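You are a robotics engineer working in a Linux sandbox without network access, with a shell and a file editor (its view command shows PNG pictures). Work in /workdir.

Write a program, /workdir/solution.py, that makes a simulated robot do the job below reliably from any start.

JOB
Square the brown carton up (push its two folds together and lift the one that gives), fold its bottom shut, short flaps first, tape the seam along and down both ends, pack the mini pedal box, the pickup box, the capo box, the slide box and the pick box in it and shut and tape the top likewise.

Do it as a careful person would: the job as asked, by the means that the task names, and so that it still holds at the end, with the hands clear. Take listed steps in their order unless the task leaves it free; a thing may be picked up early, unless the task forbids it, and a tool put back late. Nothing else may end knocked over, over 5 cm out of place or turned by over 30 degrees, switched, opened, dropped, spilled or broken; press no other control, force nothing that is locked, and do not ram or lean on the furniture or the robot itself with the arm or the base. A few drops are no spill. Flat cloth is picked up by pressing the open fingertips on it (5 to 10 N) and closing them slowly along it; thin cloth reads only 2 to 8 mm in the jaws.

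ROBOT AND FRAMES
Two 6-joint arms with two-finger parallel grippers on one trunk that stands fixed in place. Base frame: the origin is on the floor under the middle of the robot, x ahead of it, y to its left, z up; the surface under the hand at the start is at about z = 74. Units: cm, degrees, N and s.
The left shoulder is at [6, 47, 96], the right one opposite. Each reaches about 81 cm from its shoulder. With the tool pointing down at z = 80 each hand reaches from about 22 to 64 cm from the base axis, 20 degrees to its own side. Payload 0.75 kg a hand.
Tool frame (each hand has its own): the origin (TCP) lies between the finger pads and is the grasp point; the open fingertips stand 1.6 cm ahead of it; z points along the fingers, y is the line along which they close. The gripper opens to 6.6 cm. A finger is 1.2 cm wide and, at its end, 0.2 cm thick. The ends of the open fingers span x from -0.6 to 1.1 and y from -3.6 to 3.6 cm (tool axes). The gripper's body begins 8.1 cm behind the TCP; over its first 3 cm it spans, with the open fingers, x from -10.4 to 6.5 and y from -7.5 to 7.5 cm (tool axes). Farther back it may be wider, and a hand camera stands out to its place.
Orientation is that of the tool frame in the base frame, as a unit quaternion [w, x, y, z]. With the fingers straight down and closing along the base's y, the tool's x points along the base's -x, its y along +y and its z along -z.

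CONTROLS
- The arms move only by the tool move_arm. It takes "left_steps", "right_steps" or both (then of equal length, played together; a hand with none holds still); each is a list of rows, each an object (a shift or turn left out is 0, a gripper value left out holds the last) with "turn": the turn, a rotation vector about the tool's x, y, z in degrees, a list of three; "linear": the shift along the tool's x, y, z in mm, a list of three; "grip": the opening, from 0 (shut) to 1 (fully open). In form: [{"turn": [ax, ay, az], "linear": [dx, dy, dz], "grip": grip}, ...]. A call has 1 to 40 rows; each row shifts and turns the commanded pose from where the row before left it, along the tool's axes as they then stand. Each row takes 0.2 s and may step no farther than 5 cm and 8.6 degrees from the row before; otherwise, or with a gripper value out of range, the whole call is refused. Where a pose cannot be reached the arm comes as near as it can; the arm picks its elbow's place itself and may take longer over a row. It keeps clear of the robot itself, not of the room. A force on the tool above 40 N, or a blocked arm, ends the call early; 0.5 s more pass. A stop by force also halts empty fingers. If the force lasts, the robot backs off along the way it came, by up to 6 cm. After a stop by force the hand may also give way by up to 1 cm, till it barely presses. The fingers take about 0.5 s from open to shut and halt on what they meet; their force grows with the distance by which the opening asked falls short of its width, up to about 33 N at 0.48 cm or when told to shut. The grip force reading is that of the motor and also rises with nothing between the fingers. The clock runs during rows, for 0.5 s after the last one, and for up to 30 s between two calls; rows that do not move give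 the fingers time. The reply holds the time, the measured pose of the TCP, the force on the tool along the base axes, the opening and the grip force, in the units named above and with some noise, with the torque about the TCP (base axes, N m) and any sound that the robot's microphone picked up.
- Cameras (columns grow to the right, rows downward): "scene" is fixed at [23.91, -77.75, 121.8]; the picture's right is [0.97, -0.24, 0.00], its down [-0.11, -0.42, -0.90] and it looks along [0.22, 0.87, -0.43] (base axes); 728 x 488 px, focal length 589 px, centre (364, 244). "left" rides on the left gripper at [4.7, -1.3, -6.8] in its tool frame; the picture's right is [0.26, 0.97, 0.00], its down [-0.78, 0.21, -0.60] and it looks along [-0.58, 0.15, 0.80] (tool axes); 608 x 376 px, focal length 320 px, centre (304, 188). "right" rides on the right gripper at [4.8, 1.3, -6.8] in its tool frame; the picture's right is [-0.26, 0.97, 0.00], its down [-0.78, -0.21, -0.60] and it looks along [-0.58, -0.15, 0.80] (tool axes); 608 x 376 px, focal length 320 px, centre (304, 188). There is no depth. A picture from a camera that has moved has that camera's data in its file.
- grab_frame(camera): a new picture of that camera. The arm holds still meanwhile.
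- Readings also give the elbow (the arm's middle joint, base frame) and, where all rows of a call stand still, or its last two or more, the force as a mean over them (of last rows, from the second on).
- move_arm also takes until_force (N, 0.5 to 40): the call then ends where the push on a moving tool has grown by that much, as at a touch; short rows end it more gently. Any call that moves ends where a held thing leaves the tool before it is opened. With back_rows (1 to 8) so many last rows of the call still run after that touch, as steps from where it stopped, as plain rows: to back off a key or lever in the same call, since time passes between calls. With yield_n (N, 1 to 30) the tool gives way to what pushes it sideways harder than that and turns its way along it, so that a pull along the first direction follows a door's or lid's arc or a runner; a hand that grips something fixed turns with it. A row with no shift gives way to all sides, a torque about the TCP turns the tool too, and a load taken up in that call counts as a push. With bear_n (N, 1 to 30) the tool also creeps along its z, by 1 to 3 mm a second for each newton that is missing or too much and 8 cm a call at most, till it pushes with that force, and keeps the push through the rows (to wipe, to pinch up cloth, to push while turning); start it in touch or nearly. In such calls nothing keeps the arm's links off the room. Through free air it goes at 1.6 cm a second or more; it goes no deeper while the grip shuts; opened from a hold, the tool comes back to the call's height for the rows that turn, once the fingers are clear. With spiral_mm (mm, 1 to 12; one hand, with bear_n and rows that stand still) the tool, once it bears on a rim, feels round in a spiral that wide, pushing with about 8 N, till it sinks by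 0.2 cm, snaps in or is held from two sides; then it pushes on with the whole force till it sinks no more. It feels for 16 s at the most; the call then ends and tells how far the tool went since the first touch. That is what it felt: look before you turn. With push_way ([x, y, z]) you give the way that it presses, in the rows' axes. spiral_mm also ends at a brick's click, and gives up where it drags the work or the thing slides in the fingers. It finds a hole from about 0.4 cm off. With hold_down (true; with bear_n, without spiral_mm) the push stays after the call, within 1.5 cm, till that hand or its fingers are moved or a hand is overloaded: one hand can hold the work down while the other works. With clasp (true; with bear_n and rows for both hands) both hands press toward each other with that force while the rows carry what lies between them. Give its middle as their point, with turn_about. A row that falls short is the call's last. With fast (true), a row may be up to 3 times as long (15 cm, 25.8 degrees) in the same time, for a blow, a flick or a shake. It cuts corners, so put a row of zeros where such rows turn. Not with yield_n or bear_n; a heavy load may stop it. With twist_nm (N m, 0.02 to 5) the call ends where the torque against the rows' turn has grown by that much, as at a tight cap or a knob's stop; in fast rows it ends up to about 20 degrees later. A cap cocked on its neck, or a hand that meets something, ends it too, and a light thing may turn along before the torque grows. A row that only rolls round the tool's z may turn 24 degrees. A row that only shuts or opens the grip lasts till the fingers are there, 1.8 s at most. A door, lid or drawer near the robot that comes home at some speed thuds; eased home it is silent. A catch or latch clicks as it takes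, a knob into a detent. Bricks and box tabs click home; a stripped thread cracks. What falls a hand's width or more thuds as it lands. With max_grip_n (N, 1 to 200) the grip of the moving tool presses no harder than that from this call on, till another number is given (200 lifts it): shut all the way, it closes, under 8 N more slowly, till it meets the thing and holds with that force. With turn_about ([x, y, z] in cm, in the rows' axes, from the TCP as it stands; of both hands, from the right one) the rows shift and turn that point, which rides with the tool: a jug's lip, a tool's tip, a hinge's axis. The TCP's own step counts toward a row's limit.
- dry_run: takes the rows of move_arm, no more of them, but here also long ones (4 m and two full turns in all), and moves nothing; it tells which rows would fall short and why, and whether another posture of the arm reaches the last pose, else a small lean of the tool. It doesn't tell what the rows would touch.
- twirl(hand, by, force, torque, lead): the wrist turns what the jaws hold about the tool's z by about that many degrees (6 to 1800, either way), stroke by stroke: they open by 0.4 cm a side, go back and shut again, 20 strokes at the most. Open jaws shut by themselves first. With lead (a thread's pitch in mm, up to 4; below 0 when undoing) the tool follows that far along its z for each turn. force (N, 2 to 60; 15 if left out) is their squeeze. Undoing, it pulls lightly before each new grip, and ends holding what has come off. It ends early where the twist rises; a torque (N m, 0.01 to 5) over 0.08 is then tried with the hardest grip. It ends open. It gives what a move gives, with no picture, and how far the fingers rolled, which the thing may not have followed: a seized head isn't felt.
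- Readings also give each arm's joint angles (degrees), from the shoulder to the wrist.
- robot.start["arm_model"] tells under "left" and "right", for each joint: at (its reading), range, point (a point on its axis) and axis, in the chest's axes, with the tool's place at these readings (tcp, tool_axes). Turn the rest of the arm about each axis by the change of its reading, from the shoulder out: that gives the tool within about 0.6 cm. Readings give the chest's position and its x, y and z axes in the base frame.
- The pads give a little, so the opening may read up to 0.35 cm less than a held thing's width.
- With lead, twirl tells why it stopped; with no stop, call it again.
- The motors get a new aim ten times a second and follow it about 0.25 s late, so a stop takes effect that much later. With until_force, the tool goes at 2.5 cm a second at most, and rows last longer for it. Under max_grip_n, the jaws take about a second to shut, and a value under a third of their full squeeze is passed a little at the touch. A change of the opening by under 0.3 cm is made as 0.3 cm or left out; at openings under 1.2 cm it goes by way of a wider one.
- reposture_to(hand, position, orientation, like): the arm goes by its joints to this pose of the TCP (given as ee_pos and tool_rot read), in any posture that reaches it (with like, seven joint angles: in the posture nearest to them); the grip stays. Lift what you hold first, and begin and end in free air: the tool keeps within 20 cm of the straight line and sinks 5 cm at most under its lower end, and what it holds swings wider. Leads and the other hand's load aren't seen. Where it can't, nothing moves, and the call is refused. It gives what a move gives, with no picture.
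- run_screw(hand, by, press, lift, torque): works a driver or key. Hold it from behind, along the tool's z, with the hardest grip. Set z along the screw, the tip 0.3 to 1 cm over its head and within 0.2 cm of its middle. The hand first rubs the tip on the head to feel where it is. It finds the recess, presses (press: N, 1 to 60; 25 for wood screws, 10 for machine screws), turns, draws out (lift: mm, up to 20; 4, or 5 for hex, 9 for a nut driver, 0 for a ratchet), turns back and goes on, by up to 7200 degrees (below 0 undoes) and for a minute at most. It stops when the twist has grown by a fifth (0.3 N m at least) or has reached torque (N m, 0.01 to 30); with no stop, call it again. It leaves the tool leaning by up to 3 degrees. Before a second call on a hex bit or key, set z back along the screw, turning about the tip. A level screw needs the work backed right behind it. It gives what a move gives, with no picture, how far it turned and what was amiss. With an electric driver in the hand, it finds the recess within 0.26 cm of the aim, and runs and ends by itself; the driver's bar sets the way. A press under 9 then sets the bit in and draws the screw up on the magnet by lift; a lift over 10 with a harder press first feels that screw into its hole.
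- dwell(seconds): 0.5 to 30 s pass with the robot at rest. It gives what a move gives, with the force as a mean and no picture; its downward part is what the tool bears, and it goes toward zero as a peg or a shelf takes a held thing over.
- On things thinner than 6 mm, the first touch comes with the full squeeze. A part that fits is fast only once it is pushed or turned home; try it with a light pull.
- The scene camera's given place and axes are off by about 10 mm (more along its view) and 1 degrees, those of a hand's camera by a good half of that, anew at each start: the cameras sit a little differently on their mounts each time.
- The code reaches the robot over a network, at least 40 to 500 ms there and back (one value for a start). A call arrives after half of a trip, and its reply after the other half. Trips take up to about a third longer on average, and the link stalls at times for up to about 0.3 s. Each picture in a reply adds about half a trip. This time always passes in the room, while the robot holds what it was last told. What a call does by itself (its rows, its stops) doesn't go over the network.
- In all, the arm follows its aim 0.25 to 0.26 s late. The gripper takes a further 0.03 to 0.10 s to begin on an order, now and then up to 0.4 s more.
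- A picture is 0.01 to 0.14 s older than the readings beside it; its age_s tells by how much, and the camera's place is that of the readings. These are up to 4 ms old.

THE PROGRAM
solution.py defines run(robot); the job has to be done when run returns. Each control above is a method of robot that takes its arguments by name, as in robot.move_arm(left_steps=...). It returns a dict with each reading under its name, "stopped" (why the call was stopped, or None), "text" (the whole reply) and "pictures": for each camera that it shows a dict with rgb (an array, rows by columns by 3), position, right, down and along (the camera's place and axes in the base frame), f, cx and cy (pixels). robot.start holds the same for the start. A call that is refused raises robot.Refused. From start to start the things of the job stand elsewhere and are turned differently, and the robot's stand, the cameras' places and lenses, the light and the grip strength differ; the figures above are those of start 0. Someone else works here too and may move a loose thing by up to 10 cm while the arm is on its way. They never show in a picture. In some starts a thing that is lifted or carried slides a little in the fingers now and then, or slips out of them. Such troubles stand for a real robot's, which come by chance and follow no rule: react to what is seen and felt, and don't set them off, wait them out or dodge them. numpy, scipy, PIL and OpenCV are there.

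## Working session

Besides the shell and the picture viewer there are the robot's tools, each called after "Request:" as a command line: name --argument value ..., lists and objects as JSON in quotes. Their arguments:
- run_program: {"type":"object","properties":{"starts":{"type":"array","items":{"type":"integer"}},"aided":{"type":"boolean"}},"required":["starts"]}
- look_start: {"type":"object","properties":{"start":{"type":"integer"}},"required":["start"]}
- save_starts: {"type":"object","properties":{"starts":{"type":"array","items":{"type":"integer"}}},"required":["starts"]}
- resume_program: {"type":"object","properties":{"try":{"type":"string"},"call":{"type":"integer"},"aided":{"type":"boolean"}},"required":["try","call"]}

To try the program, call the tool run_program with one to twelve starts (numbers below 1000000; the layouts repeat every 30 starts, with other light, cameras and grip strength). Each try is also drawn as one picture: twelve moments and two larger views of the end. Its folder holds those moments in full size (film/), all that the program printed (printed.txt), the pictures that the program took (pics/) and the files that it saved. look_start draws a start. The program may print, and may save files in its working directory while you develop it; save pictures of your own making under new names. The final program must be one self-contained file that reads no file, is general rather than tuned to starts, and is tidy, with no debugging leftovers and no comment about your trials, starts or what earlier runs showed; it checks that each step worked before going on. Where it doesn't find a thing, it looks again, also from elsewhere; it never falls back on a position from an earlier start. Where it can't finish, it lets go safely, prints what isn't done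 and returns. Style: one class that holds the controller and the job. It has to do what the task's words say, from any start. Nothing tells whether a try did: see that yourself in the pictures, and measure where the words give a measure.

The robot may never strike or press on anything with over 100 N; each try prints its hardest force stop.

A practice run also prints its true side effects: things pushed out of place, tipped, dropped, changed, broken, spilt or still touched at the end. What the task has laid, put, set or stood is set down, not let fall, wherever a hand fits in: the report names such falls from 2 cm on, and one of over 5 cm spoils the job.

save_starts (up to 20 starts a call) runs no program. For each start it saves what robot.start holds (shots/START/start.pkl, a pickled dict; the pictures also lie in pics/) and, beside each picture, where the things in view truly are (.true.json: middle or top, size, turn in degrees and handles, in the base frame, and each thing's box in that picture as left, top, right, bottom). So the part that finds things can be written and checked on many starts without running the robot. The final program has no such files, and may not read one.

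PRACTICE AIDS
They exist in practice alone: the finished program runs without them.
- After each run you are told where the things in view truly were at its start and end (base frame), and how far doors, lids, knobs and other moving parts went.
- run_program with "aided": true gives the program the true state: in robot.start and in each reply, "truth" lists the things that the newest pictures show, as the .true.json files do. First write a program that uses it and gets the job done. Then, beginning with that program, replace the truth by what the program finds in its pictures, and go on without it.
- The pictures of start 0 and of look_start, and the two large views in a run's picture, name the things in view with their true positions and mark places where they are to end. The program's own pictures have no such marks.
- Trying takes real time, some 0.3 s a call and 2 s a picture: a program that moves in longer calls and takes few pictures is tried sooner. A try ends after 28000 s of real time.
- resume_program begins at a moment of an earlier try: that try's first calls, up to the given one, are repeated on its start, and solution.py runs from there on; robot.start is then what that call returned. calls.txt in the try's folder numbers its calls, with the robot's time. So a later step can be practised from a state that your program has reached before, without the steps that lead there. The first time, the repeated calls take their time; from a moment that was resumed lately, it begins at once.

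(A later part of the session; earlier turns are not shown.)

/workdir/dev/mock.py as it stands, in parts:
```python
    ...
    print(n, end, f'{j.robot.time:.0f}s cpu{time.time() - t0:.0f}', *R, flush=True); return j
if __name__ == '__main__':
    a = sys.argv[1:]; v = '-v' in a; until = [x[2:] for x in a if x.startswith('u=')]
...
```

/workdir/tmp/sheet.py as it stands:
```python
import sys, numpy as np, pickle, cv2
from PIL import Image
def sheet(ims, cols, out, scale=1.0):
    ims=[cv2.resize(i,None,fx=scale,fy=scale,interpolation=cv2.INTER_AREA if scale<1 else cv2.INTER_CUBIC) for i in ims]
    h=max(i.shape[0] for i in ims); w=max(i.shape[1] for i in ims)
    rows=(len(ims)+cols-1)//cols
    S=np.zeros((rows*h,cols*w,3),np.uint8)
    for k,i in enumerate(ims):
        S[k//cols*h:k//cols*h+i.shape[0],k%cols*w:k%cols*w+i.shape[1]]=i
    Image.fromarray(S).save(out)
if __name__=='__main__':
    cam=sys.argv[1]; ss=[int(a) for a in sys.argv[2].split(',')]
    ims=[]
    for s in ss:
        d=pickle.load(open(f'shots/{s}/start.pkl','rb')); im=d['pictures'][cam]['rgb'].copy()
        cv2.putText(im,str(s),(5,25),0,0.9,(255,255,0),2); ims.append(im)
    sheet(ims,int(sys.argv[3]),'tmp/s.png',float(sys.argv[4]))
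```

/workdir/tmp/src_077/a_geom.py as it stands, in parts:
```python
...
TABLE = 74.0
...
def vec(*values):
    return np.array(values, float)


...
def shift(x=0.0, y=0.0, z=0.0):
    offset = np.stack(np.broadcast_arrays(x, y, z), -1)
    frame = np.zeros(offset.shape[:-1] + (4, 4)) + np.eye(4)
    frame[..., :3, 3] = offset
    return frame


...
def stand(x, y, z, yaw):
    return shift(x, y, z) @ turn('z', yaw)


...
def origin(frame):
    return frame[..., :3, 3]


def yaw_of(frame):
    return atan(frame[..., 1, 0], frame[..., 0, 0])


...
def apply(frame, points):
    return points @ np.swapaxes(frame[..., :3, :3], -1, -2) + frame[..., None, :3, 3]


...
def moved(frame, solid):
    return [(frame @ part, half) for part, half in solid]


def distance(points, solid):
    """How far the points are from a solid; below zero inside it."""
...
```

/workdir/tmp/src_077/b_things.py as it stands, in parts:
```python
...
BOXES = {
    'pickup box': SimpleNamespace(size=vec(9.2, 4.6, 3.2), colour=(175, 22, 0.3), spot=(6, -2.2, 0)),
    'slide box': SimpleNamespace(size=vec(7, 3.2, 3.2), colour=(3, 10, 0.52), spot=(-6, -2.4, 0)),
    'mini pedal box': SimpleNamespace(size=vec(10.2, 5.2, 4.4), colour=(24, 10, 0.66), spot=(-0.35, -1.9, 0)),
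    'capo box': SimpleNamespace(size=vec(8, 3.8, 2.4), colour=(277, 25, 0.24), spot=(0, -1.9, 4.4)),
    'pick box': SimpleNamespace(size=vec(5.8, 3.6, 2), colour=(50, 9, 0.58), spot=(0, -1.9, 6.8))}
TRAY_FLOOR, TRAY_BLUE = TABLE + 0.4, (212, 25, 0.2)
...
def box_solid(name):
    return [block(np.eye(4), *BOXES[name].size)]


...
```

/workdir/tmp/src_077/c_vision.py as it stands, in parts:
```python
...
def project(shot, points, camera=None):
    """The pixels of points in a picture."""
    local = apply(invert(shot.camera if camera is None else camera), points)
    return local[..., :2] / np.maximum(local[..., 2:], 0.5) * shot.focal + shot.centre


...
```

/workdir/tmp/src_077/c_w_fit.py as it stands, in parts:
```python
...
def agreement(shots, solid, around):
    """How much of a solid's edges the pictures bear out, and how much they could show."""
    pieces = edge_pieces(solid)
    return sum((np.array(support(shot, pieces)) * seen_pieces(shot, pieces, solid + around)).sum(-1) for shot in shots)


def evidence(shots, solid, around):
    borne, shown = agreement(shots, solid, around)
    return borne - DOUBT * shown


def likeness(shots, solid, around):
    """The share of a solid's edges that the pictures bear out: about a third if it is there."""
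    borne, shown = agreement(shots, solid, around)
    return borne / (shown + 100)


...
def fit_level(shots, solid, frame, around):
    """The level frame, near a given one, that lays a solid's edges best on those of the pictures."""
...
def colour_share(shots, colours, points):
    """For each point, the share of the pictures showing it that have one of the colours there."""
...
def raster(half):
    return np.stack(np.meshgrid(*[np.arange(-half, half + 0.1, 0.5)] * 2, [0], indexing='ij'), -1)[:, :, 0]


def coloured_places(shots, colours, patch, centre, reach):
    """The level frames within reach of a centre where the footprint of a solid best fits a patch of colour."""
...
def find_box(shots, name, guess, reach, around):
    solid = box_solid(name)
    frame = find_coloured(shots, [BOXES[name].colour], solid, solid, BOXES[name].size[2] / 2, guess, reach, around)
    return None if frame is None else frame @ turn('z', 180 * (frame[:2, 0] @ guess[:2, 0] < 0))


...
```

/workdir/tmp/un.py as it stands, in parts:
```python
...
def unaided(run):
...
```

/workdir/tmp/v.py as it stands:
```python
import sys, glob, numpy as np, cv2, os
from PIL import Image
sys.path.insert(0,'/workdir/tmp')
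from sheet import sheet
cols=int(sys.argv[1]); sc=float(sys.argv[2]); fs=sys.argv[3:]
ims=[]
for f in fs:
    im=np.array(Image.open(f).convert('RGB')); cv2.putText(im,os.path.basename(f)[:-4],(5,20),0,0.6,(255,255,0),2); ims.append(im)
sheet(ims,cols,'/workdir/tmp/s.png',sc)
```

View /workdir/tmp/s.png

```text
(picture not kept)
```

```bash
cd /workdir && cat tmp/un.py; grep -n "def find_box" -A48 src/c_w_fit.py src/c_vision.py | cut -d- -f3- | head -120
```

```text
# shots of an unaided run, rebuilt from its pictures
exec(open('/workdir/tmp/ld.py').read())
import os
def unaided(run):
    fs = sorted([f for f in glob.glob(f'/workdir/runs/{run}/pics/*.png') if 'scene' not in f], key=lambda f:int(f.split('/')[-1].split('_')[0]))
    mount = {'left': None, 'right': None}
    st = int(run.split('start')[1])
    R0 = pickle.load(open('/workdir/shots/0/start.pkl','rb'))
    mount = {h: invert(read_tool(h, R0)) @ read_camera(R0['pictures'][h]) for h in HANDS}
    S = []
    for f in fs:
        n, hand = os.path.basename(f)[:-4].split('_')
        if int(n) == 0: continue
        j = json.load(open(f[:-4] + '.json'))
        s = SimpleNamespace(hand=hand, rgb=cv2.cvtColor(cv2.imread(f), cv2.COLOR_BGR2RGB), focal=j['f'], mount=mount[hand], centre=vec(j['cx'], j['cy']) - .5,
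                            opening=6.6, joints=inverse(hand, read_camera(j) @ invert(mount[hand])), call=int(n), step='', edges=None)
        S.append(s)
    cache_file = f'/workdir/tmp/err_{run}.pkl'
    def place(errors):
        for s in S:
            s.tool = forward(s.hand, s.joints + errors[s.hand][:6]); s.camera = camera_frame(s, errors[s.hand])
    errors = {h: np.zeros(12) for h in HANDS}
    if os.path.exists(cache_file): errors = pickle.load(open(cache_file, 'rb'))
    else:
        place(errors); shots = S[:16]; found = [features(s) for s in shots]
        for rough, blur in ((True, 20), (False, 2)):
            errors, _ = adjust_bundle(shots, errors, *feature_tracks(shots, found, rough), blur); place(errors)
        pickle.dump(errors, open(cache_file, 'wb'))
    place(errors)
    for s in S: s.free = np.pad(finger_mask(s, 5)[3:-3, 3:-3], 3)
    return S
src/c_w_fit.py:258:def find_box(shots, name, guess, reach, around):
    solid = box_solid(name)
    frame = find_coloured(shots, [BOXES[name].colour], solid, solid, BOXES[name].size[2] / 2, guess, reach, around)
    return None if frame is None else frame @ turn('z', 180 * (frame[:2, 0] @ guess[:2, 0] < 0))


def find_gun(shots, guess, reach, around):
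    return find_coloured(shots, [RED], GUN_RED, GUN_EDGES, 2, guess, reach, around)


def find_grip(shots, tool):
    """The tool's frame on the gun that it holds, or None."""
    def grip(x, y, z, slant, skew):
        return shift(x, y, z) @ gun_grip(GUN_DROOP + slant, skew)

    def edges(*values):
        return moved(tool @ invert(grip(*values)), GUN_EDGES)

    tried = np.hstack(grid(np.arange(-4, 4.1, 0.5), (0,), np.arange(-2.5, 2.6, 0.5), np.arange(-16, 17, 2), (0,)))
    values = refine(shots, edges, tried[evidence(shots, edges(*tried.T), []).argmax()], (0.3, 0.15, 0.3, 1.5, 0.8), [])
    return grip(*values) if likeness(shots, edges(*values), []) > 0.15 else None


def find_tray(shots, guess):
    return find_coloured(shots, [TRAY_BLUE] + [kind.colour for kind in BOXES.values()], TRAY, TRAY, 1, guess, 28, [])


def find_leaflet(shots, points):
    """The leaflet's foot: roughly from the points that lie on its sheet, and then from the sheet's edges."""
    points = points[(points[:, 2] > TABLE + 5) & (points[:, 2] < TABLE + 27) & (norm(points[:, :2] - (65, -10)) < 55)]
    if len(points) < 15:
        return None
    x, yaw = grid(np.arange(35, 85, 0.5), np.arange(-30, 31.0))
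    feet = (turn('z', yaw) @ shift(x, 0, TABLE))[:, 0]
    on_sheet = np.abs(apply(invert(feet @ SHEET), points)[..., 2]) < 0.5
    best = on_sheet.sum(1).argmax()
    foot = feet[best] @ shift(0, np.median(apply(invert(feet[best]), points[on_sheet[best]])[:, 1]))
    feet = foot @ shift(0, np.arange(-16, 16, 0.25))
    foot = fit_level(shots, LEAFLET_EDGES, feet[evidence(shots, moved(feet, LEAFLET_EDGES), []).argmax()], [])
    return foot if on_sheet[best].sum() >= 15 else None


def table_edge(shots, lines, length):
    """Which of these frames lies along an edge of the table with its y; the first if the pictures show none."""
    score = evidence(shots, [block(lines, 0, length, 0)], PLATFORM)
    return origin(lines[score.argmax() if score.max() > 25 else 0])


def taped_cells(shots, carton):
```

```bash
cd /workdir && grep -n "def find_coloured" -A42 src/c_w_fit.py | cut -d- -f2- ; grep -n "def likeness" -A26 src/c_w_fit.py | cut -d- -f2-; grep -n "def agreement" -A26 src/c_w_fit.py | cut -d- -f2-; cat tmp/ld.py
```

```text
240:def find_coloured(shots, colours, patch, edges, top, guess, reach, around):
    """The level frame of a thing at a guessed one or within reach of it, or None.

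    It is told by its edges, and by a patch of colour that lies `top` above its frame; glare may turn that pale.
    """
    places = coloured_places(shots, colours, patch, origin(guess @ shift(0, 0, top)), reach)
    inside, best, found = raster(16)[distance(raster(16), patch) <= 0] + vec(0, 0, top), 0, None
    for start in [guess] + [place @ shift(0, 0, -top) for place in places]:
        frame = fit_level(shots, edges, start, around)
        like = likeness(shots, moved(frame, edges), around)
        full, pale = (colour_share(shots, tones, apply(frame, inside)).mean()
                      for tones in (colours, [(hue, spread, 0.15) for hue, spread, _ in colours]))
        score = like + (full + pale) / 10
        if like > 0.18 and pale > 0.15 and score > max(best, 0.27) and distance(origin(frame)[None], around)[0] > 0:
            best, found = score, frame
    return found


def find_box(shots, name, guess, reach, around):
    solid = box_solid(name)
    frame = find_coloured(shots, [BOXES[name].colour], solid, solid, BOXES[name].size[2] / 2, guess, reach, around)
    return None if frame is None else frame @ turn('z', 180 * (frame[:2, 0] @ guess[:2, 0] < 0))


def find_gun(shots, guess, reach, around):
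    return find_coloured(shots, [RED], GUN_RED, GUN_EDGES, 2, guess, reach, around)


def find_grip(shots, tool):
    """The tool's frame on the gun that it holds, or None."""
    def grip(x, y, z, slant, skew):
        return shift(x, y, z) @ gun_grip(GUN_DROOP + slant, skew)

    def edges(*values):
        return moved(tool @ invert(grip(*values)), GUN_EDGES)

    tried = np.hstack(grid(np.arange(-4, 4.1, 0.5), (0,), np.arange(-2.5, 2.6, 0.5), np.arange(-16, 17, 2), (0,)))
    values = refine(shots, edges, tried[evidence(shots, edges(*tried.T), []).argmax()], (0.3, 0.15, 0.3, 1.5, 0.8), [])
    return grip(*values) if likeness(shots, edges(*values), []) > 0.15 else None


def find_tray(shots, guess):
    return find_coloured(shots, [TRAY_BLUE] + [kind.colour for kind in BOXES.values()], TRAY, TRAY, 1, guess, 28, [])
97:def likeness(shots, solid, around):
    """The share of a solid's edges that the pictures bear out: about a third if it is there."""
    borne, shown = agreement(shots, solid, around)
    return borne / (shown + 100)


def likely_shifts(shots, solid, around, pivot, reach, swing, step=1.0):
    """The shifts over the table, and the turns about a pivot, that bring a solid's edges best onto those of the pictures."""
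    steps = np.hstack(grid(*[np.arange(-reach, reach + 0.1, step)] * 2, np.arange(-swing, swing + 0.1, 4 * step)))
    back = invert(shift(*pivot) @ stand(steps[:, 0], steps[:, 1], 0, steps[:, 2]) @ shift(*-pivot))
    pieces, score = edge_pieces(solid), np.zeros(len(steps))
    for shot in shots:
        seen = pieces.reshape(-1, 2, 3)[seen_pieces(shot, pieces, solid + around)]
        seen = seen[::len(seen) // 160 + 1].reshape(-1, 3)
        for batch in np.array_split(np.arange(len(steps)), len(steps) // 1500 + 1):
            score[batch] += support(shot, seen, back[batch] @ shot.camera)[0].sum(-1)
    found = []
    for _ in range(3):
        found.append(steps[score.argmax()])
        score[norm((steps - found[-1]) / (1, 1, 4)) < 2.5 * step] = -np.inf
    return found


def refine(shots, shape, values, steps, around):
    """Changes the values till the edges of the solid shape(*values) lie best on those of the pictures."""
    nudges = np.hstack(grid(*[(0, -step, step) if step else (0,) for step in steps]))
    for scale in (1, 0.4, 0.15):
86:def agreement(shots, solid, around):
    """How much of a solid's edges the pictures bear out, and how much they could show."""
    pieces = edge_pieces(solid)
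    return sum((np.array(support(shot, pieces)) * seen_pieces(shot, pieces, solid + around)).sum(-1) for shot in shots)


def evidence(shots, solid, around):
    borne, shown = agreement(shots, solid, around)
    return borne - DOUBT * shown


def likeness(shots, solid, around):
    """The share of a solid's edges that the pictures bear out: about a third if it is there."""
    borne, shown = agreement(shots, solid, around)
    return borne / (shown + 100)


def likely_shifts(shots, solid, around, pivot, reach, swing, step=1.0):
    """The shifts over the table, and the turns about a pivot, that bring a solid's edges best onto those of the pictures."""
    steps = np.hstack(grid(*[np.arange(-reach, reach + 0.1, step)] * 2, np.arange(-swing, swing + 0.1, 4 * step)))
    back = invert(shift(*pivot) @ stand(steps[:, 0], steps[:, 1], 0, steps[:, 2]) @ shift(*-pivot))
    pieces, score = edge_pieces(solid), np.zeros(len(steps))
    for shot in shots:
        seen = pieces.reshape(-1, 2, 3)[seen_pieces(shot, pieces, solid + around)]
        seen = seen[::len(seen) // 160 + 1].reshape(-1, 3)
        for batch in np.array_split(np.arange(len(steps)), len(steps) // 1500 + 1):
            score[batch] += support(shot, seen, back[batch] @ shot.camera)[0].sum(-1)
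import sys, glob, pickle, json
sys.path.insert(0,'/workdir')
for f in sorted(glob.glob('/workdir/src/[a-c]*_*.py')): exec(compile(open(f).read(),f,'exec'))
exec(compile(open('/workdir/dev/truth.py').read(),'truth','exec'))
np.set_printoptions(precision=2, suppress=True, linewidth=200)
def load_shots(run):
    S = pickle.load(open(f'/workdir/runs/{run}/shots.pkl','rb'))
    fs = sorted([f for f in glob.glob(f'/workdir/runs/{run}/pics/*.png') if 'scene' not in f and '/000_' not in f], key=lambda f:int(f.split('/')[-1].split('_')[0]))
    return S, fs
def wire(im, s, solid, col=(0,255,0), Z=1):
    for fr,h in solid:
        C=np.array(list(itertools.product((-1,1),repeat=3)))
        p=(project(s,apply(fr,C*h))+.5)*Z-.5
        for i in range(8):
            for j in range(i):
                if np.abs(C[i]-C[j]).sum()==2: cv2.line(im,tuple(np.round(p[i]*16).astype(int).tolist()),tuple(np.round(p[j]*16).astype(int).tolist()),col,1,cv2.LINE_AA,4)
def shots_of(run, calls=None):
    """the shots of a run, with their pictures"""
    S, fs = load_shots(run)
    assert len(S) == len(fs), (len(S), len(fs))
    out = []
    for s, f in zip(S, fs):
        if calls is None or s.call in calls or s.step in calls:
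            s.rgb = cv2.cvtColor(cv2.imread(f), cv2.COLOR_BGR2RGB); s.run = run; out.append(s)
    return out
def sheet(ims, cols, scale=1, name='/workdir/tmp/s.png'):
    ims = [cv2.resize(i, None, fx=scale, fy=scale, interpolation=cv2.INTER_AREA) if scale != 1 else i for i in ims]
    ims += [ims[0]*0]*(-len(ims) % cols)
    cv2.imwrite(name, cv2.cvtColor(np.vstack([np.hstack(ims[i:i+cols]) for i in range(0, len(ims), cols)]), cv2.COLOR_RGB2BGR))
def tag(s, extra=''):
    im = s.rgb.copy(); cv2.putText(im, f'{s.call} {s.step} {extra}', (4, 22), 0, .7, (255, 255, 0), 2); return im
def ready(s):
    o = OTHER[s.hand]
    s.free = free_view(s, *arm_balls(o, s.state['q'][o], hand_balls(o, s.state['width'][o]))); s.edges = None
    return s
def groups(run, pred=lambda s: True):
    """shots taken together"""
    G = []
    for s in shots_of(run):
        if not pred(s): continue
        if G and G[-1][-1].call == s.call - 1: G[-1].append(s)
        else: G.append([s])
    return G
RUNS65 = ['065_start%d' % k for k in (50, 48, 56, 38, 42, 33, 52, 44)]
def level(c):
    if not lying(c): return changed(c, frame=stand(*origin(c.frame)[:2], ON_FLAPS if c.frame[2,3]>83 else ON_BOTTOM, yaw_of(c.frame)))
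    g=ground_of(c); return changed(c, frame=lying_carton(stand(g[0,3],g[1,3],TABLE,yaw_of(g)),c.shear).frame)
def dots(im, s, solid, col, around=[]):
    P=edge_pieces(solid); v=seen_pieces(s,P,solid+around); px=project(s,P).reshape(-1,2,2)[v]
    for a,b in px: cv2.circle(im,tuple(np.rint((a+b)/2).astype(int).tolist()),1,col,-1)
    return im
```

```bash
cd /workdir && sed -n 1,140p src/c_w_fit.py
```

```text
# ---------------------------------------------------------------- fitting shapes to pictures

DIRECTIONS = 12
# A piece of an edge speaks against a shape where a picture bears it out less than this.
DOUBT = 0.2


def edge_maps(shot):
    """For each direction, how much more of an edge runs through or near each pixel than round about it."""
    light, (v, u) = np.log(shot.rgb.astype(np.float32) + 15), np.mgrid[-6:7, -6:7]
    strength = []
    for angle in np.arange(DIRECTIONS) * 180 / DIRECTIONS:
        along, across = u * cos(angle) + v * sin(angle), v * cos(angle) - u * sin(angle)
        step = cv2.filter2D(light, -1, across * np.exp(-(along / 3.5) ** 2 - (across / 1.2) ** 2))
        strength.append(np.sqrt(cv2.transform(step * step, np.ones((1, 3)))))
    peak, grain = cv2.dilate(np.max(strength, 0), np.ones((3, 3))) + 1e-6, np.median(strength[0][shot.free > 0])
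    maps = []
    for edge in strength:
        edge = (edge / peak) ** 3 * edge ** 2 / (edge ** 2 + (4 * grain) ** 2) * shot.free
        wide = cv2.dilate(edge, np.ones((7, 7)))
        both = cv2.GaussianBlur(edge, (0, 0), 0.6) + cv2.GaussianBlur(wide, (0, 0), 2.2) - cv2.blur(edge + wide, (45, 45))
        maps.append((60 * both * shot.free).astype(np.int8))
    return np.array(maps)


def halved(shot):
    """A picture at half its size."""
    return changed(shot, rgb=cv2.resize(shot.rgb, None, fx=0.5, fy=0.5, interpolation=cv2.INTER_AREA), edges=None,
                   free=np.pad(shot.free[2:-2:2, 2:-2:2], 1), focal=shot.focal / 2, centre=shot.centre / 2 - 0.25)


def edge_pieces(solid):
    """Short pieces of the edges of a solid: their starts and ends in turn."""
    ends = [apply(frame, block_pieces(*half)) for frame, half in solid]
    stack = np.broadcast_shapes(*[part.shape[:-2] for part in ends])
    return np.concatenate([np.broadcast_to(part, stack + part.shape[-2:]) for part in ends], -2)


@cache
def block_pieces(*half):
    pieces = set()
    for axis in np.flatnonzero(vec(*half) > 0.25):
        marks = np.linspace(-half[axis], half[axis], int(half[axis] / 0.6) + 2)
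        for corner in itertools.product(*[(-h, h) for h in half]):
            points = [corner[:axis] + (mark,) + corner[axis + 1:] for mark in marks]
            pieces.update(zip(points, points[1:]))
    return np.reshape(sorted(pieces), (-1, 3))


def in_sight(shot, points, solid):
    """Which points no block of the solid hides from the camera."""
    seen = np.ones(points.shape[:-1], bool)
    for frame, half in solid:
        if half.min() > 0:
            eye = apply(invert(frame), origin(shot.camera)[None])
            way = apply(invert(frame), points) - eye + 1e-9
            middle, reach = -eye / way, (half - 0.03) / np.abs(way)
            enter, leave = (middle - reach).max(-1), (middle + reach).min(-1)
            seen = seen & ((enter > leave) | (enter > 1) | (leave < 0))
    return seen


def looked_up(image, pixels, *layer):
    """The values of an image at pixels, and nought outside it."""
    u, v = (np.clip(np.rint(pixels[..., k]), 0, image.shape[-1 - k] - 1).astype(int) for k in (0, 1))
    return image[(*layer, v, u)]


def support(shot, pieces, camera=None):
    """For each piece of an edge, how much of it a picture bears out, and how much it could show, in pixels."""
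    if shot.edges is None:
        shot.edges = edge_maps(shot)
    pixels = project(shot, pieces, camera).astype(np.float32)
    middle, way = (pixels[..., ::2, :] + pixels[..., 1::2, :]) / 2, pixels[..., 1::2, :] - pixels[..., ::2, :]
    direction = np.rint(atan(way[..., 1], way[..., 0]) * (DIRECTIONS / 180)).astype(int) % DIRECTIONS
    length = np.minimum(np.hypot(way[..., 0], way[..., 1]), 14)
    return looked_up(shot.edges, middle, direction) * length / 120, looked_up(shot.free, middle) * length


def seen_pieces(shot, pieces, solid):
    return in_sight(shot, (pieces[..., ::2, :] + pieces[..., 1::2, :]) / 2, solid)


def agreement(shots, solid, around):
    """How much of a solid's edges the pictures bear out, and how much they could show."""
    pieces = edge_pieces(solid)
    return sum((np.array(support(shot, pieces)) * seen_pieces(shot, pieces, solid + around)).sum(-1) for shot in shots)


def evidence(shots, solid, around):
    borne, shown = agreement(shots, solid, around)
    return borne - DOUBT * shown


def likeness(shots, solid, around):
    """The share of a solid's edges that the pictures bear out: about a third if it is there."""
    borne, shown = agreement(shots, solid, around)
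    return borne / (shown + 100)


def likely_shifts(shots, solid, around, pivot, reach, swing, step=1.0):
    """The shifts over the table, and the turns about a pivot, that bring a solid's edges best onto those of the pictures."""
    steps = np.hstack(grid(*[np.arange(-reach, reach + 0.1, step)] * 2, np.arange(-swing, swing + 0.1, 4 * step)))
    back = invert(shift(*pivot) @ stand(steps[:, 0], steps[:, 1], 0, steps[:, 2]) @ shift(*-pivot))
    pieces, score = edge_pieces(solid), np.zeros(len(steps))
    for shot in shots:
        seen = pieces.reshape(-1, 2, 3)[seen_pieces(shot, pieces, solid + around)]
        seen = seen[::len(seen) // 160 + 1].reshape(-1, 3)
        for batch in np.array_split(np.arange(len(steps)), len(steps) // 1500 + 1):
            score[batch] += support(shot, seen, back[batch] @ shot.camera)[0].sum(-1)
    found = []
    for _ in range(3):
        found.append(steps[score.argmax()])
        score[norm((steps - found[-1]) / (1, 1, 4)) < 2.5 * step] = -np.inf
    return found


def refine(shots, shape, values, steps, around):
    """Changes the values till the edges of the solid shape(*values) lie best on those of the pictures."""
    nudges = np.hstack(grid(*[(0, -step, step) if step else (0,) for step in steps]))
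    for scale in (1, 0.4, 0.15):
        solid = shape(*values)
        seen = [np.repeat(seen_pieces(shot, edge_pieces(solid), solid + around), 2) for shot in shots]
        for _ in range(6):
            pieces = edge_pieces(shape(*(values + scale * nudges).T))
            best = np.argmax(sum(support(shot, pieces[:, part])[0].sum(-1) for shot, part in zip(shots, seen)))
            values = values + scale * nudges[best]
            if not best:
                break
    return values


def lying(carton):
    return carton.frame[..., 2, 2].max() < 0.5


def nudged(carton, x, y, yaw, shear):
    """The carton shifted and turned on the table, and with another shear under the same upper side."""
```

```bash
cd /workdir && sed -n 190,240p src/c_w_fit.py; grep -n "def colour_share" -B2 -A22 src/*.py | cut -d- -f3-
```

```text
        return shift(x, y) @ frame @ turn('z', yaw)

    found = [place(*refine(shots, lambda *values: moved(place(*values), solid), step, (0.2, 0.2, 1), around))
             for step in likely_shifts(shots, moved(frame, solid), around, origin(frame), 2, 10, 0.33)]
    return max(found, key=lambda frame: evidence(shots, moved(frame, solid), around))


def tints(shot, *colours):
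    """Where a picture shows one of the colours, with any print on them."""
    mask = np.any([tinted(shot, colour) for colour in colours], 0).astype(np.uint8)
    return cv2.morphologyEx(mask, cv2.MORPH_CLOSE, np.ones((7, 7))) * shot.free


def colour_share(shots, colours, points):
    """For each point, the share of the pictures showing it that have one of the colours there."""
    votes, views = np.zeros((2,) + points.shape[:-1])
    for shot in shots:
        pixels = project(shot, points)
        votes, views = votes + looked_up(tints(shot, *colours), pixels), views + looked_up(shot.free, pixels)
    return (votes / np.maximum(views, 1)).astype(np.float32)


def shows_colour(shots, colour, part):
    """Whether the pictures have a colour on most of what they show of a block's top."""
    frame, half = part
    points = apply(frame, np.hstack(grid(np.linspace(-0.9, 0.9, 15), (-0.6, 0, 0.6), (1,))) * half)
    shown = np.any([looked_up(shot.free, project(shot, points)) for shot in shots], 0)
    return colour_share(shots, [colour], points).sum() >= 0.7 * shown.sum()


def raster(half):
    return np.stack(np.meshgrid(*[np.arange(-half, half + 0.1, 0.5)] * 2, [0], indexing='ij'), -1)[:, :, 0]


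def coloured_places(shots, colours, patch, centre, reach):
    """The level frames within reach of a centre where the footprint of a solid best fits a patch of colour."""
    places, window = raster(reach + 16) + centre, raster(int(norm(outline(patch)).max()) + 3)
    share, yaws, fits = colour_share(shots, colours, places), np.arange(0, 360, 8), []
    for yaw in yaws:
        gap = distance(window, moved(turn('z', yaw), patch))
        inside, about = gap <= 0, (gap > 0.6) & (gap < 2)
        fits.append(cv2.filter2D(share, -1, inside / inside.sum() - about / about.sum())[32:-32, 32:-32])
    best, yaw, places, found = np.max(fits, 0), yaws[np.argmax(fits, 0)], places[32:-32, 32:-32], []
    while len(found) < 3 and best.max() > 0.15:
        at = np.unravel_index(best.argmax(), best.shape)
        found.append(stand(*places[at], yaw[at]))
        best[norm(places - places[at]) < 4] = 0
    return found


def find_coloured(shots, colours, patch, edges, top, guess, reach, around):


src/c_w_fit.py:203:def colour_share(shots, colours, points):
    """For each point, the share of the pictures showing it that have one of the colours there."""
    votes, views = np.zeros((2,) + points.shape[:-1])
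    for shot in shots:
        pixels = project(shot, points)
        votes, views = votes + looked_up(tints(shot, *colours), pixels), views + looked_up(shot.free, pixels)
    return (votes / np.maximum(views, 1)).astype(np.float32)


def shows_colour(shots, colour, part):
    """Whether the pictures have a colour on most of what they show of a block's top."""
    frame, half = part
    points = apply(frame, np.hstack(grid(np.linspace(-0.9, 0.9, 15), (-0.6, 0, 0.6), (1,))) * half)
    shown = np.any([looked_up(shot.free, project(shot, points)) for shot in shots], 0)
    return colour_share(shots, [colour], points).sum() >= 0.7 * shown.sum()


def raster(half):
    return np.stack(np.meshgrid(*[np.arange(-half, half + 0.1, 0.5)] * 2, [0], indexing='ij'), -1)[:, :, 0]


def coloured_places(shots, colours, patch, centre, reach):
    """The level frames within reach of a centre where the footprint of a solid best fits a patch of colour."""
```

```bash
cd /workdir && cat > tmp/t_nf.py <<'E'
exec(open('/workdir/tmp/un.py').read())
S = {s.call: s for s in unaided('077_start182')}
name='slide box'; solid=box_solid(name); h=1.6
def ground(s, px, z):
    d = s.camera[:3,:3] @ vec(*(vec(*px)-s.centre)/s.focal, 1); o=origin(s.camera); return o + d*(z-o[2])/d[2]
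p=ground(S[307],(303,190),TABLE+3.2); print('before',p)
guess=stand(p[0],p[1],TABLE+h,0)
f=find_box([S[307]],name,guess,55,[]); print(origin(f),yaw_of(f)); guess=f
for calls in ([310],[323],[323,325],[323,325,327],[327],[323,325,327,329,331,333],[346],[346,348],[346,348,350],[350],[369]):
    shots=[S[c] for c in calls]
    places = coloured_places(shots, [BOXES[name].colour], solid, origin(guess @ shift(0, 0, h)), 55)
    print(calls)
    inside=raster(16)[distance(raster(16), solid) <= 0] + vec(0, 0, h)
    for start in [guess] + [place @ shift(0, 0, -h) for place in places]:
        frame = fit_level(shots, solid, start, [])
        like = likeness(shots, moved(frame, solid), [])
        full, pale = (colour_share(shots, tones, apply(frame, inside)).mean() for tones in ([BOXES[name].colour], [(3,10,.15)]))
        print('   ', origin(start), '->', origin(frame), round(yaw_of(frame)), 'like %.2f full %.2f pale %.2f'%(like,full,pale))
E
python3 tmp/t_nf.py
```

```text
before [29.38 -0.52 77.2 ]
[30.02 -0.54 75.6 ] 0.2000000000000014
[310]
    [30.02 -0.54 75.6 ] -> [30.06 -0.59 75.6 ] 0 like 0.37 full 0.92 pale 0.93
    [29.02 -0.54 75.6 ] -> [30.07 -0.56 75.6 ] -180 like 0.36 full 0.91 pale 0.93
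    [25.02 -0.54 75.6 ] -> [27.06 -0.56 75.6 ] -1 like 0.15 full 0.76 pale 0.76
    [33.02 -1.04 75.6 ] -> [32.01 -0.55 75.6 ] -180 like 0.19 full 0.65 pale 0.67
[323]
    [30.02 -0.54 75.6 ] -> [32.18  0.73 75.6 ] 10 like 0.01 full 0.00 pale 0.00
    [19.02 19.96 75.6 ] -> [19.84 19.91 75.6 ] 91 like 0.22 full 0.58 pale 0.59
    [19.02 13.96 75.6 ] -> [19.69 13.82 75.6 ] 86 like 0.20 full 0.67 pale 0.68
    [ 18.52 -19.04  75.6 ] -> [ 18.47 -20.56  75.6 ] -89 like 0.19 full 0.41 pale 0.41
[323, 325]
    [30.02 -0.54 75.6 ] -> [29.67  0.07 75.6 ] 4 like 0.01 full 0.00 pale 0.00
    [ 20.52 -16.54  75.6 ] -> [ 19.67 -18.54  75.6 ] 91 like 0.22 full 0.80 pale 0.81
    [19.02 19.96 75.6 ] -> [19.81 19.88 75.6 ] 91 like 0.23 full 0.61 pale 0.62
    [ 20.02 -12.54  75.6 ] -> [ 19.67 -11.74  75.6 ] -90 like 0.21 full 0.77 pale 0.93
[323, 325, 327]
    [30.02 -0.54 75.6 ] -> [32.21 -0.56 75.6 ] -6 like 0.01 full 0.00 pale 0.00
    [19.02 19.96 75.6 ] -> [19.81 19.88 75.6 ] 91 like 0.23 full 0.61 pale 0.62
    [ 20.02 -17.04  75.6 ] -> [ 19.64 -15.28  75.6 ] -90 like 0.23 full 0.64 pale 0.67
    [19.02 13.96 75.6 ] -> [19.69 13.6  75.6 ] 86 like 0.20 full 0.66 pale 0.68
[327]
    [30.02 -0.54 75.6 ] -> [28.47 -1.72 75.6 ] 4 like 0.02 full 0.00 pale 0.00
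    [28.52 -9.54 75.6 ] -> [28.78 -9.38 75.6 ] -177 like 0.31 full 0.95 pale 0.97
    [19.52 -3.04 75.6 ] -> [19.47 -1.55 75.6 ] 93 like 0.25 full 0.29 pale 0.48
    [32.52 -9.04 75.6 ] -> [30.32 -9.26 75.6 ] -175 like 0.15 full 0.72 pale 0.73
[323, 325, 327, 329, 331, 333]
    [30.02 -0.54 75.6 ] -> [28.27 -0.47 75.6 ] 3 like 0.01 full 0.00 pale 0.00
    [19.02 19.96 75.6 ] -> [19.81 19.88 75.6 ] 91 like 0.23 full 0.61 pale 0.62
    [19.02 13.96 75.6 ] -> [19.69 13.6  75.6 ] 86 like 0.20 full 0.66 pale 0.68
    [ 20.02 -18.54  75.6 ] -> [ 19.72 -16.71  75.6 ] 92 like 0.19 full 0.67 pale 0.71
[346]
    [30.02 -0.54 75.6 ] -> [28.7  -2.82 75.6 ] 8 like 0.04 full 0.00 pale 0.00
    [ 19.52 -26.04  75.6 ] -> [ 20.   -26.11  75.6 ] -91 like 0.23 full 0.71 pale 0.71
    [ 19.52 -13.04  75.6 ] -> [ 19.75 -13.88  75.6 ] 93 like 0.20 full 0.72 pale 0.72
    [ 19.52 -22.04  75.6 ] -> [ 19.8 -22.6  75.6] 94 like 0.21 full 0.71 pale 0.71
[346, 348]
    [30.02 -0.54 75.6 ] -> [27.77  0.1  75.6 ] -1 like 0.02 full 0.00 pale 0.00
    [ 20.02 -17.04  75.6 ] -> [ 19.67 -15.94  75.6 ] 91 like 0.19 full 0.83 pale 0.83
    [20.02 -7.54 75.6 ] -> [19.67 -8.99 75.6 ] 90 like 0.18 full 0.84 pale 0.85
    [ 19.52 -26.04  75.6 ] -> [ 20.03 -26.11  75.6 ] -91 like 0.22 full 0.71 pale 0.71
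[346, 348, 350]
    [30.02 -0.54 75.6 ] -> [31.98 -0.23 75.6 ] -10 like 0.01 full 0.00 pale 0.00
    [ 19.52 -26.04  75.6 ] -> [ 19.91 -24.    75.6 ] -87 like 0.20 full 0.70 pale 0.73
    [28.02 45.46 75.6 ] -> [26.66 45.52 75.6 ] -98 like 0.07 full 0.58 pale 0.59
    [ 19.52 -30.54  75.6 ] -> [ 19.83 -29.9   75.6 ] -93 like 0.19 full 0.66 pale 0.66
[350]
    [30.02 -0.54 75.6 ] -> [27.82 -0.88 75.6 ] -12 like 0.03 full 0.00 pale 0.00
    [28.52 -9.54 75.6 ] -> [28.8  -9.28 75.6 ] -179 like 0.30 full 0.93 pale 0.93
    [28.02 45.46 75.6 ] -> [26.66 45.52 75.6 ] -98 like 0.07 full 0.58 pale 0.59
    [46.52 53.46 75.6 ] -> [44.57 51.15 75.6 ] 68 like 0.05 full 1.00 pale 1.00
[369]
    [30.02 -0.54 75.6 ] -> [31.65  0.68 75.6 ] 0 like 0.01 full 0.00 pale 0.00
    [29.02 -7.54 75.6 ] -> [28.9 -8.9 75.6] -6 like 0.17 full 0.20 pale 0.73
    [18.52  9.96 75.6 ] -> [18.22 12.06 75.6 ] -124 like 0.09 full 0.10 pale 0.10
    [20.52 13.46 75.6 ] -> [19.84 13.98 75.6 ] 89 like 0.22 full 0.13 pale 0.14
```

```bash
cd /workdir && for s in 185 198 184; do ls runs/077_start$s/pics | grep png | sed 's/_left.png/l/;s/_right.png/r/' | tr '\n' ' ' | sed 's/.* 25[0-9][lr]/.../'; echo; done
```

```text
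... 262l 263r 266r 275l 276r 279r 294l 295r 297l 300l 311l 315r 324l 325r 327l 331r 337r 343r 346l 358l 361r 366l 367r 370l 373r 379r 385r 388l 400l 403r 409r 416r 418r 420l 423l 434l 437r 443l 444r 446l 449r 455r 461r 463r 466l 468r 470l 472r 474r 479l 480r 482r 484r 486l 488r 490l 493r 495r 500l 501r 503r 505r 507l 510l 522l 525r 530l 531r 533l 536r 542r 548r 551r 553l 555r 557l 559r 561r 566l 567r 569r 571r 573l 575r 577l 579r 582r 587l 588r 590r 592r 594l 597r 611l 612r 614l 615r 622l 623r 626l 627r 642l 643r 645r 648r 656r 658l 660l 695r 698l 699r 
... 268l 271r 278r 284r 287l 299l 302r 309r 315r 318r 324r 331r 334l 345l 347l 351r 357r 363r 365r 367l 369r 372l 374r 376r 381l 382r 384r 387l 399l 402r 408r 414r 418r 431l 432r 435l 436r 443l 444r 446l 447r 471l 472r 474r 478r 486r 488l 490l 528r 530l 531r 
000l 000r 000_scene.png 002l 003r 006l 007r 010l 011r 014l 015r 017l 018r 021l 022r 025l 026r 028l 029r 032r 034r 045r 051l 052r 055l 056r 080l 081r 085r 095l 096r 099l 100r 108l 109r 112l 113r 129l 130r 132r 134r 144r 146l 150l 190r 192l 193r 196l 197r 204l 205r 208l 209r 216l 217r 220l 221r 228l 229r 233r 242l 243r 246r 260l 261r 263l 267l 278l 282r 288r 294r 297l 309l 312r 322l 323r 325l 327l 329r 331r 333l 335r 338r 343l 344r 346l 348l 350r 352l 354r 357l 359r 361r 366l 367r 369l 373r 379r 385r 388l 400l 403r 409r 415r 419l 430l 433r 439r 446r 449l 460l 463r 469r 476r 479r 493l 494r 496l 497r 504l 505r 508l 509r 524l 525r 527r 530r 539r 541l 543l 579r 581l 582r 
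```

```bash
cd /workdir/runs/077_start185/pics && python3 ../../../tmp/v.py 5 0.47 449_right.png 455_right.png 461_right.png 463_right.png 466_left.png 468_right.png 470_left.png 480_right.png 482_right.png 484_right.png 501_right.png 503_right.png 505_right.png 507_left.png 510_left.png 536_right.png 542_right.png 548_right.png 551_right.png 553_left.png 555_right.png 569_right.png 588_right.png 590_right.png 592_right.png
```

```text
(no output)
```

View /workdir/tmp/s.png

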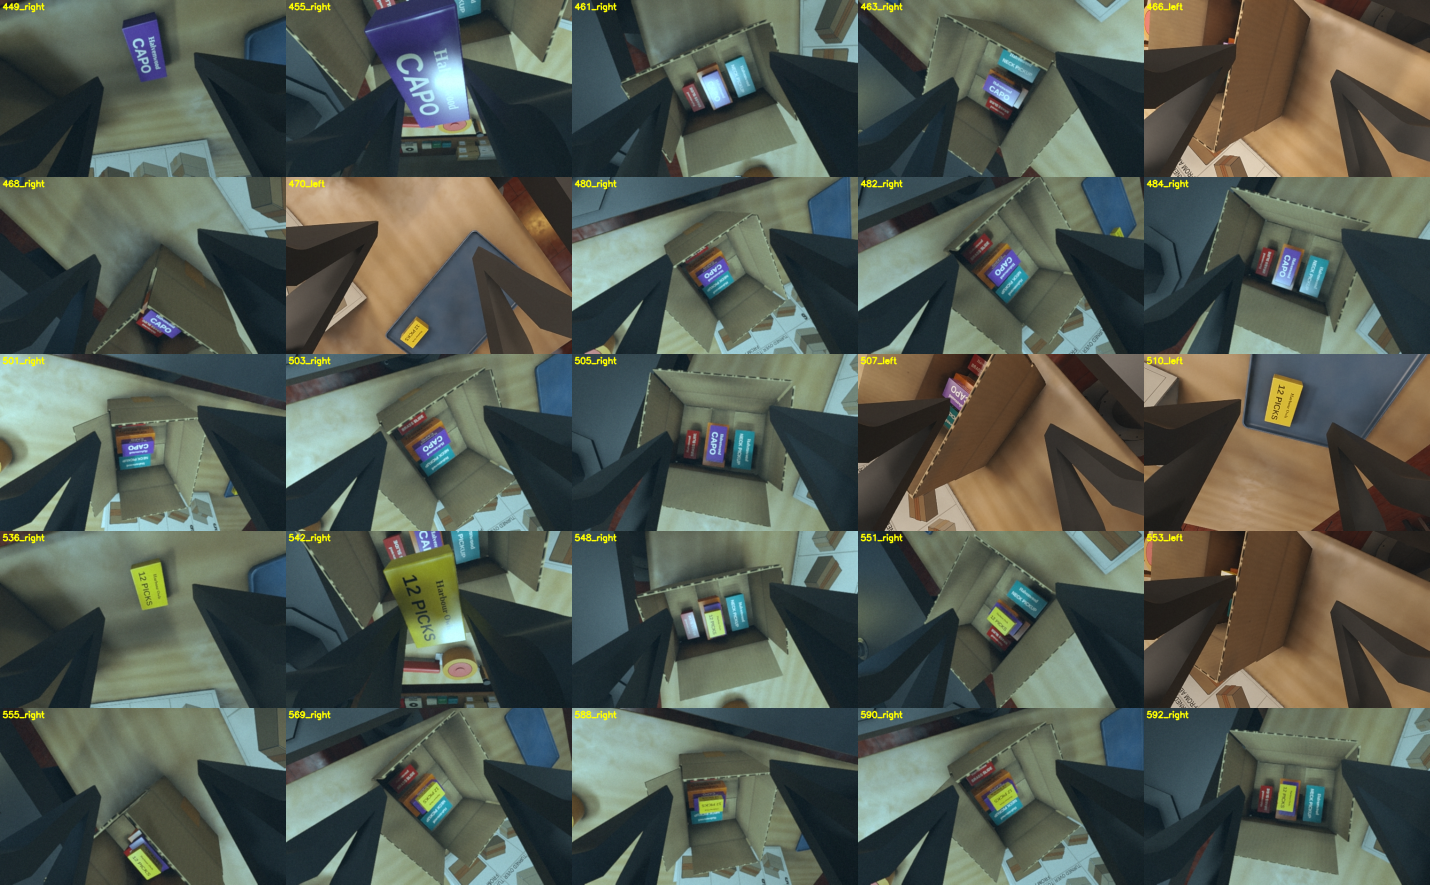

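```bash
cd /workdir && grep -n "def tinted" -B1 -A14 src/*.py | cut -d- -f3-; cat > tmp/t_nf2.py <<'E'
exec(open('/workdir/tmp/un.py').read())
def report(S, name, guess, groups, around):
    solid=box_solid(name); h=BOXES[name].size[2]/2; col=BOXES[name].colour
    inside=raster(16)[distance(raster(16), solid) <= 0] + vec(0, 0, h)
    for calls in groups:
        shots=[S[c] for c in calls]
        frame = fit_level(shots, solid, guess, around)
        like = likeness(shots, moved(frame, solid), around)
        full, pale = (colour_share(shots, tones, apply(frame, inside)).mean() for tones in ([col], [(col[0],col[1],.15)]))
        s=shots[-1]; px=np.rint(project(s,apply(frame,inside))).astype(int); px=px[(px[:,0]>0)&(px[:,0]<608)&(px[:,1]>0)&(px[:,1]<376)]
        hsv=cv2.cvtColor(s.rgb.astype(np.float32)/255,cv2.COLOR_RGB2HSV)[px[:,1],px[:,0]]
        print(name, calls, origin(frame), round(yaw_of(frame)), 'like %.2f full %.2f pale %.2f'%(like,full,pale), 'hsv', np.median(hsv,0) if len(px) else '', agreement(shots, moved(frame, solid), around))
def ground(s, px, z):
    d = s.camera[:3,:3] @ vec(*(vec(*px)-s.centre)/s.focal, 1); o=origin(s.camera); return o + d*(z-o[2])/d[2]
if __name__=='__main__':
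    S = {s.call: s for s in unaided('077_start185')}
    z=TABLE+0.8+4.4+1.2
    p=ground(S[505],(305,190),z+1.2); print(p)
    best=max((fit_level([S[505]],box_solid('capo box'),stand(p[0],p[1],z,y),[]) for y in range(0,180,20)), key=lambda f: evidence([S[505]],moved(f,box_solid('capo box')),[]))
    report(S,'capo box',best,[[461],[463],[461,463],[461,463,468],[482],[484],[482,484],[503],[505],[503,505],[507],[503,505,507]],[])
    report(S,'pick box',shift(0,0,2.2)@best,[[548],[551],[548,551],[555],[569],[571],[569,571],[590],[592],[590,592]],[])
E
python3 tmp/t_nf2.py
```

```text
src/c_vision.py:37:def tinted(shot, colour):
    """Where a picture has a colour, given as hue, its spread and the least saturation."""
    hue, saturation, value = np.moveaxis(cv2.cvtColor(shot.rgb, cv2.COLOR_RGB2HSV_FULL), -1, 0)
    return (np.abs(wrap(hue * (360 / 256) - colour[0])) < colour[1]) & (saturation > 255 * colour[2]) & (value > 40)


def finger_mask(shot, border):
    """Where a picture is not covered by the hand's own fingers."""
    mask = np.ones(shot.rgb.shape[:2], np.uint8)
    for side in (1, -1):
        corners = (FINGER_CORNERS + vec(0, shot.opening / 2, 0)) * vec(1, side, 1)
        pixels = project(shot, corners, invert(shot.tool) @ shot.camera)
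        cv2.fillConvexPoly(mask, cv2.convexHull(np.round(pixels).astype(np.int32)), 0)
    return cv2.erode(mask, np.ones((2 * border + 1,) * 2))

[ 35.97 -27.79  81.6 ]
capo box [461] [ 36.18 -27.67  80.4 ] 104 like 0.26 full 0.00 pale 0.01 hsv [210.     0.35   0.98] [117.58 344.83]
capo box [463] [ 36.33 -27.81  80.4 ] 104 like 0.22 full 0.01 pale 0.03 hsv [217.59   0.36   0.83] [ 99.66 359.66]
capo box [461, 463] [ 36.29 -27.69  80.4 ] 104 like 0.25 full 0.00 pale 0.01 hsv [216.     0.37   0.82] [203.38 704.06]
capo box [461, 463, 468] [ 36.26 -27.75  80.4 ] 104 like 0.20 full 0.00 pale 0.01 hsv [239.28   0.46   0.69] [ 242.95 1086.62]
capo box [482] [ 36.03 -27.87  80.4 ] 103 like 0.26 full 0.01 pale 0.01 hsv [245.51   0.53   0.71] [118.65 355.01]
capo box [484] [ 36.2 -27.7  80.4] 102 like 0.21 full 0.03 pale 0.03 hsv [223.06   0.4    0.8 ] [ 87.81 308.58]
capo box [482, 484] [ 36.1  -27.83  80.4 ] 102 like 0.24 full 0.02 pale 0.03 hsv [220.67   0.4    0.82] [179.47 663.01]
capo box [503] [ 36.   -27.84  80.4 ] 102 like 0.27 full 0.04 pale 0.05 hsv [244.16   0.5    0.72] [124.98 357.96]
capo box [505] [ 36.18 -27.75  80.4 ] 103 like 0.31 full 0.02 pale 0.05 hsv [242.79   0.48   0.67] [125.5  307.94]
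capo box [503, 505] [ 36.07 -27.8   80.4 ] 103 like 0.27 full 0.04 pale 0.06 hsv [243.53   0.49   0.67] [208.89 665.5 ]
capo box [507] [ 36.54 -29.24  80.4 ] 103 like 0.12 full 0.34 pale 0.40 hsv [288.89   0.33   0.54] [ 55.38 359.29]
capo box [503, 505, 507] [ 36.07 -27.78  80.4 ] 103 like 0.21 full 0.13 pale 0.16 hsv [290.59   0.33   0.55] [ 242.4  1041.37]
pick box [548] [ 35.94 -27.78  82.6 ] 102 like 0.29 full 0.00 pale 0.00 hsv [91.46  0.37  0.88] [107.73 275.71]
pick box [551] [ 36.06 -27.87  82.6 ] 98 like 0.19 full 0.00 pale 0.00 hsv [76.88  0.59  0.79] [ 74.36 282.07]
pick box [548, 551] [ 35.94 -27.84  82.6 ] 102 like 0.28 full 0.00 pale 0.00 hsv [77.01  0.58  0.8 ] [183.29 556.78]
pick box [555] [ 35.98 -27.72  82.6 ] 103 like 0.23 full 0.00 pale 0.00 hsv [78.46  0.54  0.82] [101.96 343.45]
pick box [569] [ 35.73 -27.91  82.6 ] 102 like 0.28 full 0.00 pale 0.00 hsv [78.05  0.58  0.86] [105.64 283.13]
pick box [571] [ 35.9  -27.78  82.6 ] 102 like 0.23 full 0.00 pale 0.00 hsv [80.19  0.48  0.82] [ 85.17 273.31]
pick box [569, 571] [ 35.8  -27.86  82.6 ] 102 like 0.25 full 0.00 pale 0.00 hsv [81.25  0.48  0.82] [166.61 556.04]
pick box [590] [ 35.7 -27.9  82.6] 101 like 0.26 full 0.00 pale 0.00 hsv [72.93  0.69  0.77] [100.17 285.13]
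pick box [592] [ 35.88 -27.86  82.6 ] 102 like 0.26 full 0.00 pale 0.00 hsv [72.73  0.69  0.76] [ 87.08 239.68]
pick box [590, 592] [ 35.85 -27.87  82.6 ] 102 like 0.27 full 0.00 pale 0.00 hsv [72.52  0.69  0.76] [170.69 524.25]
```

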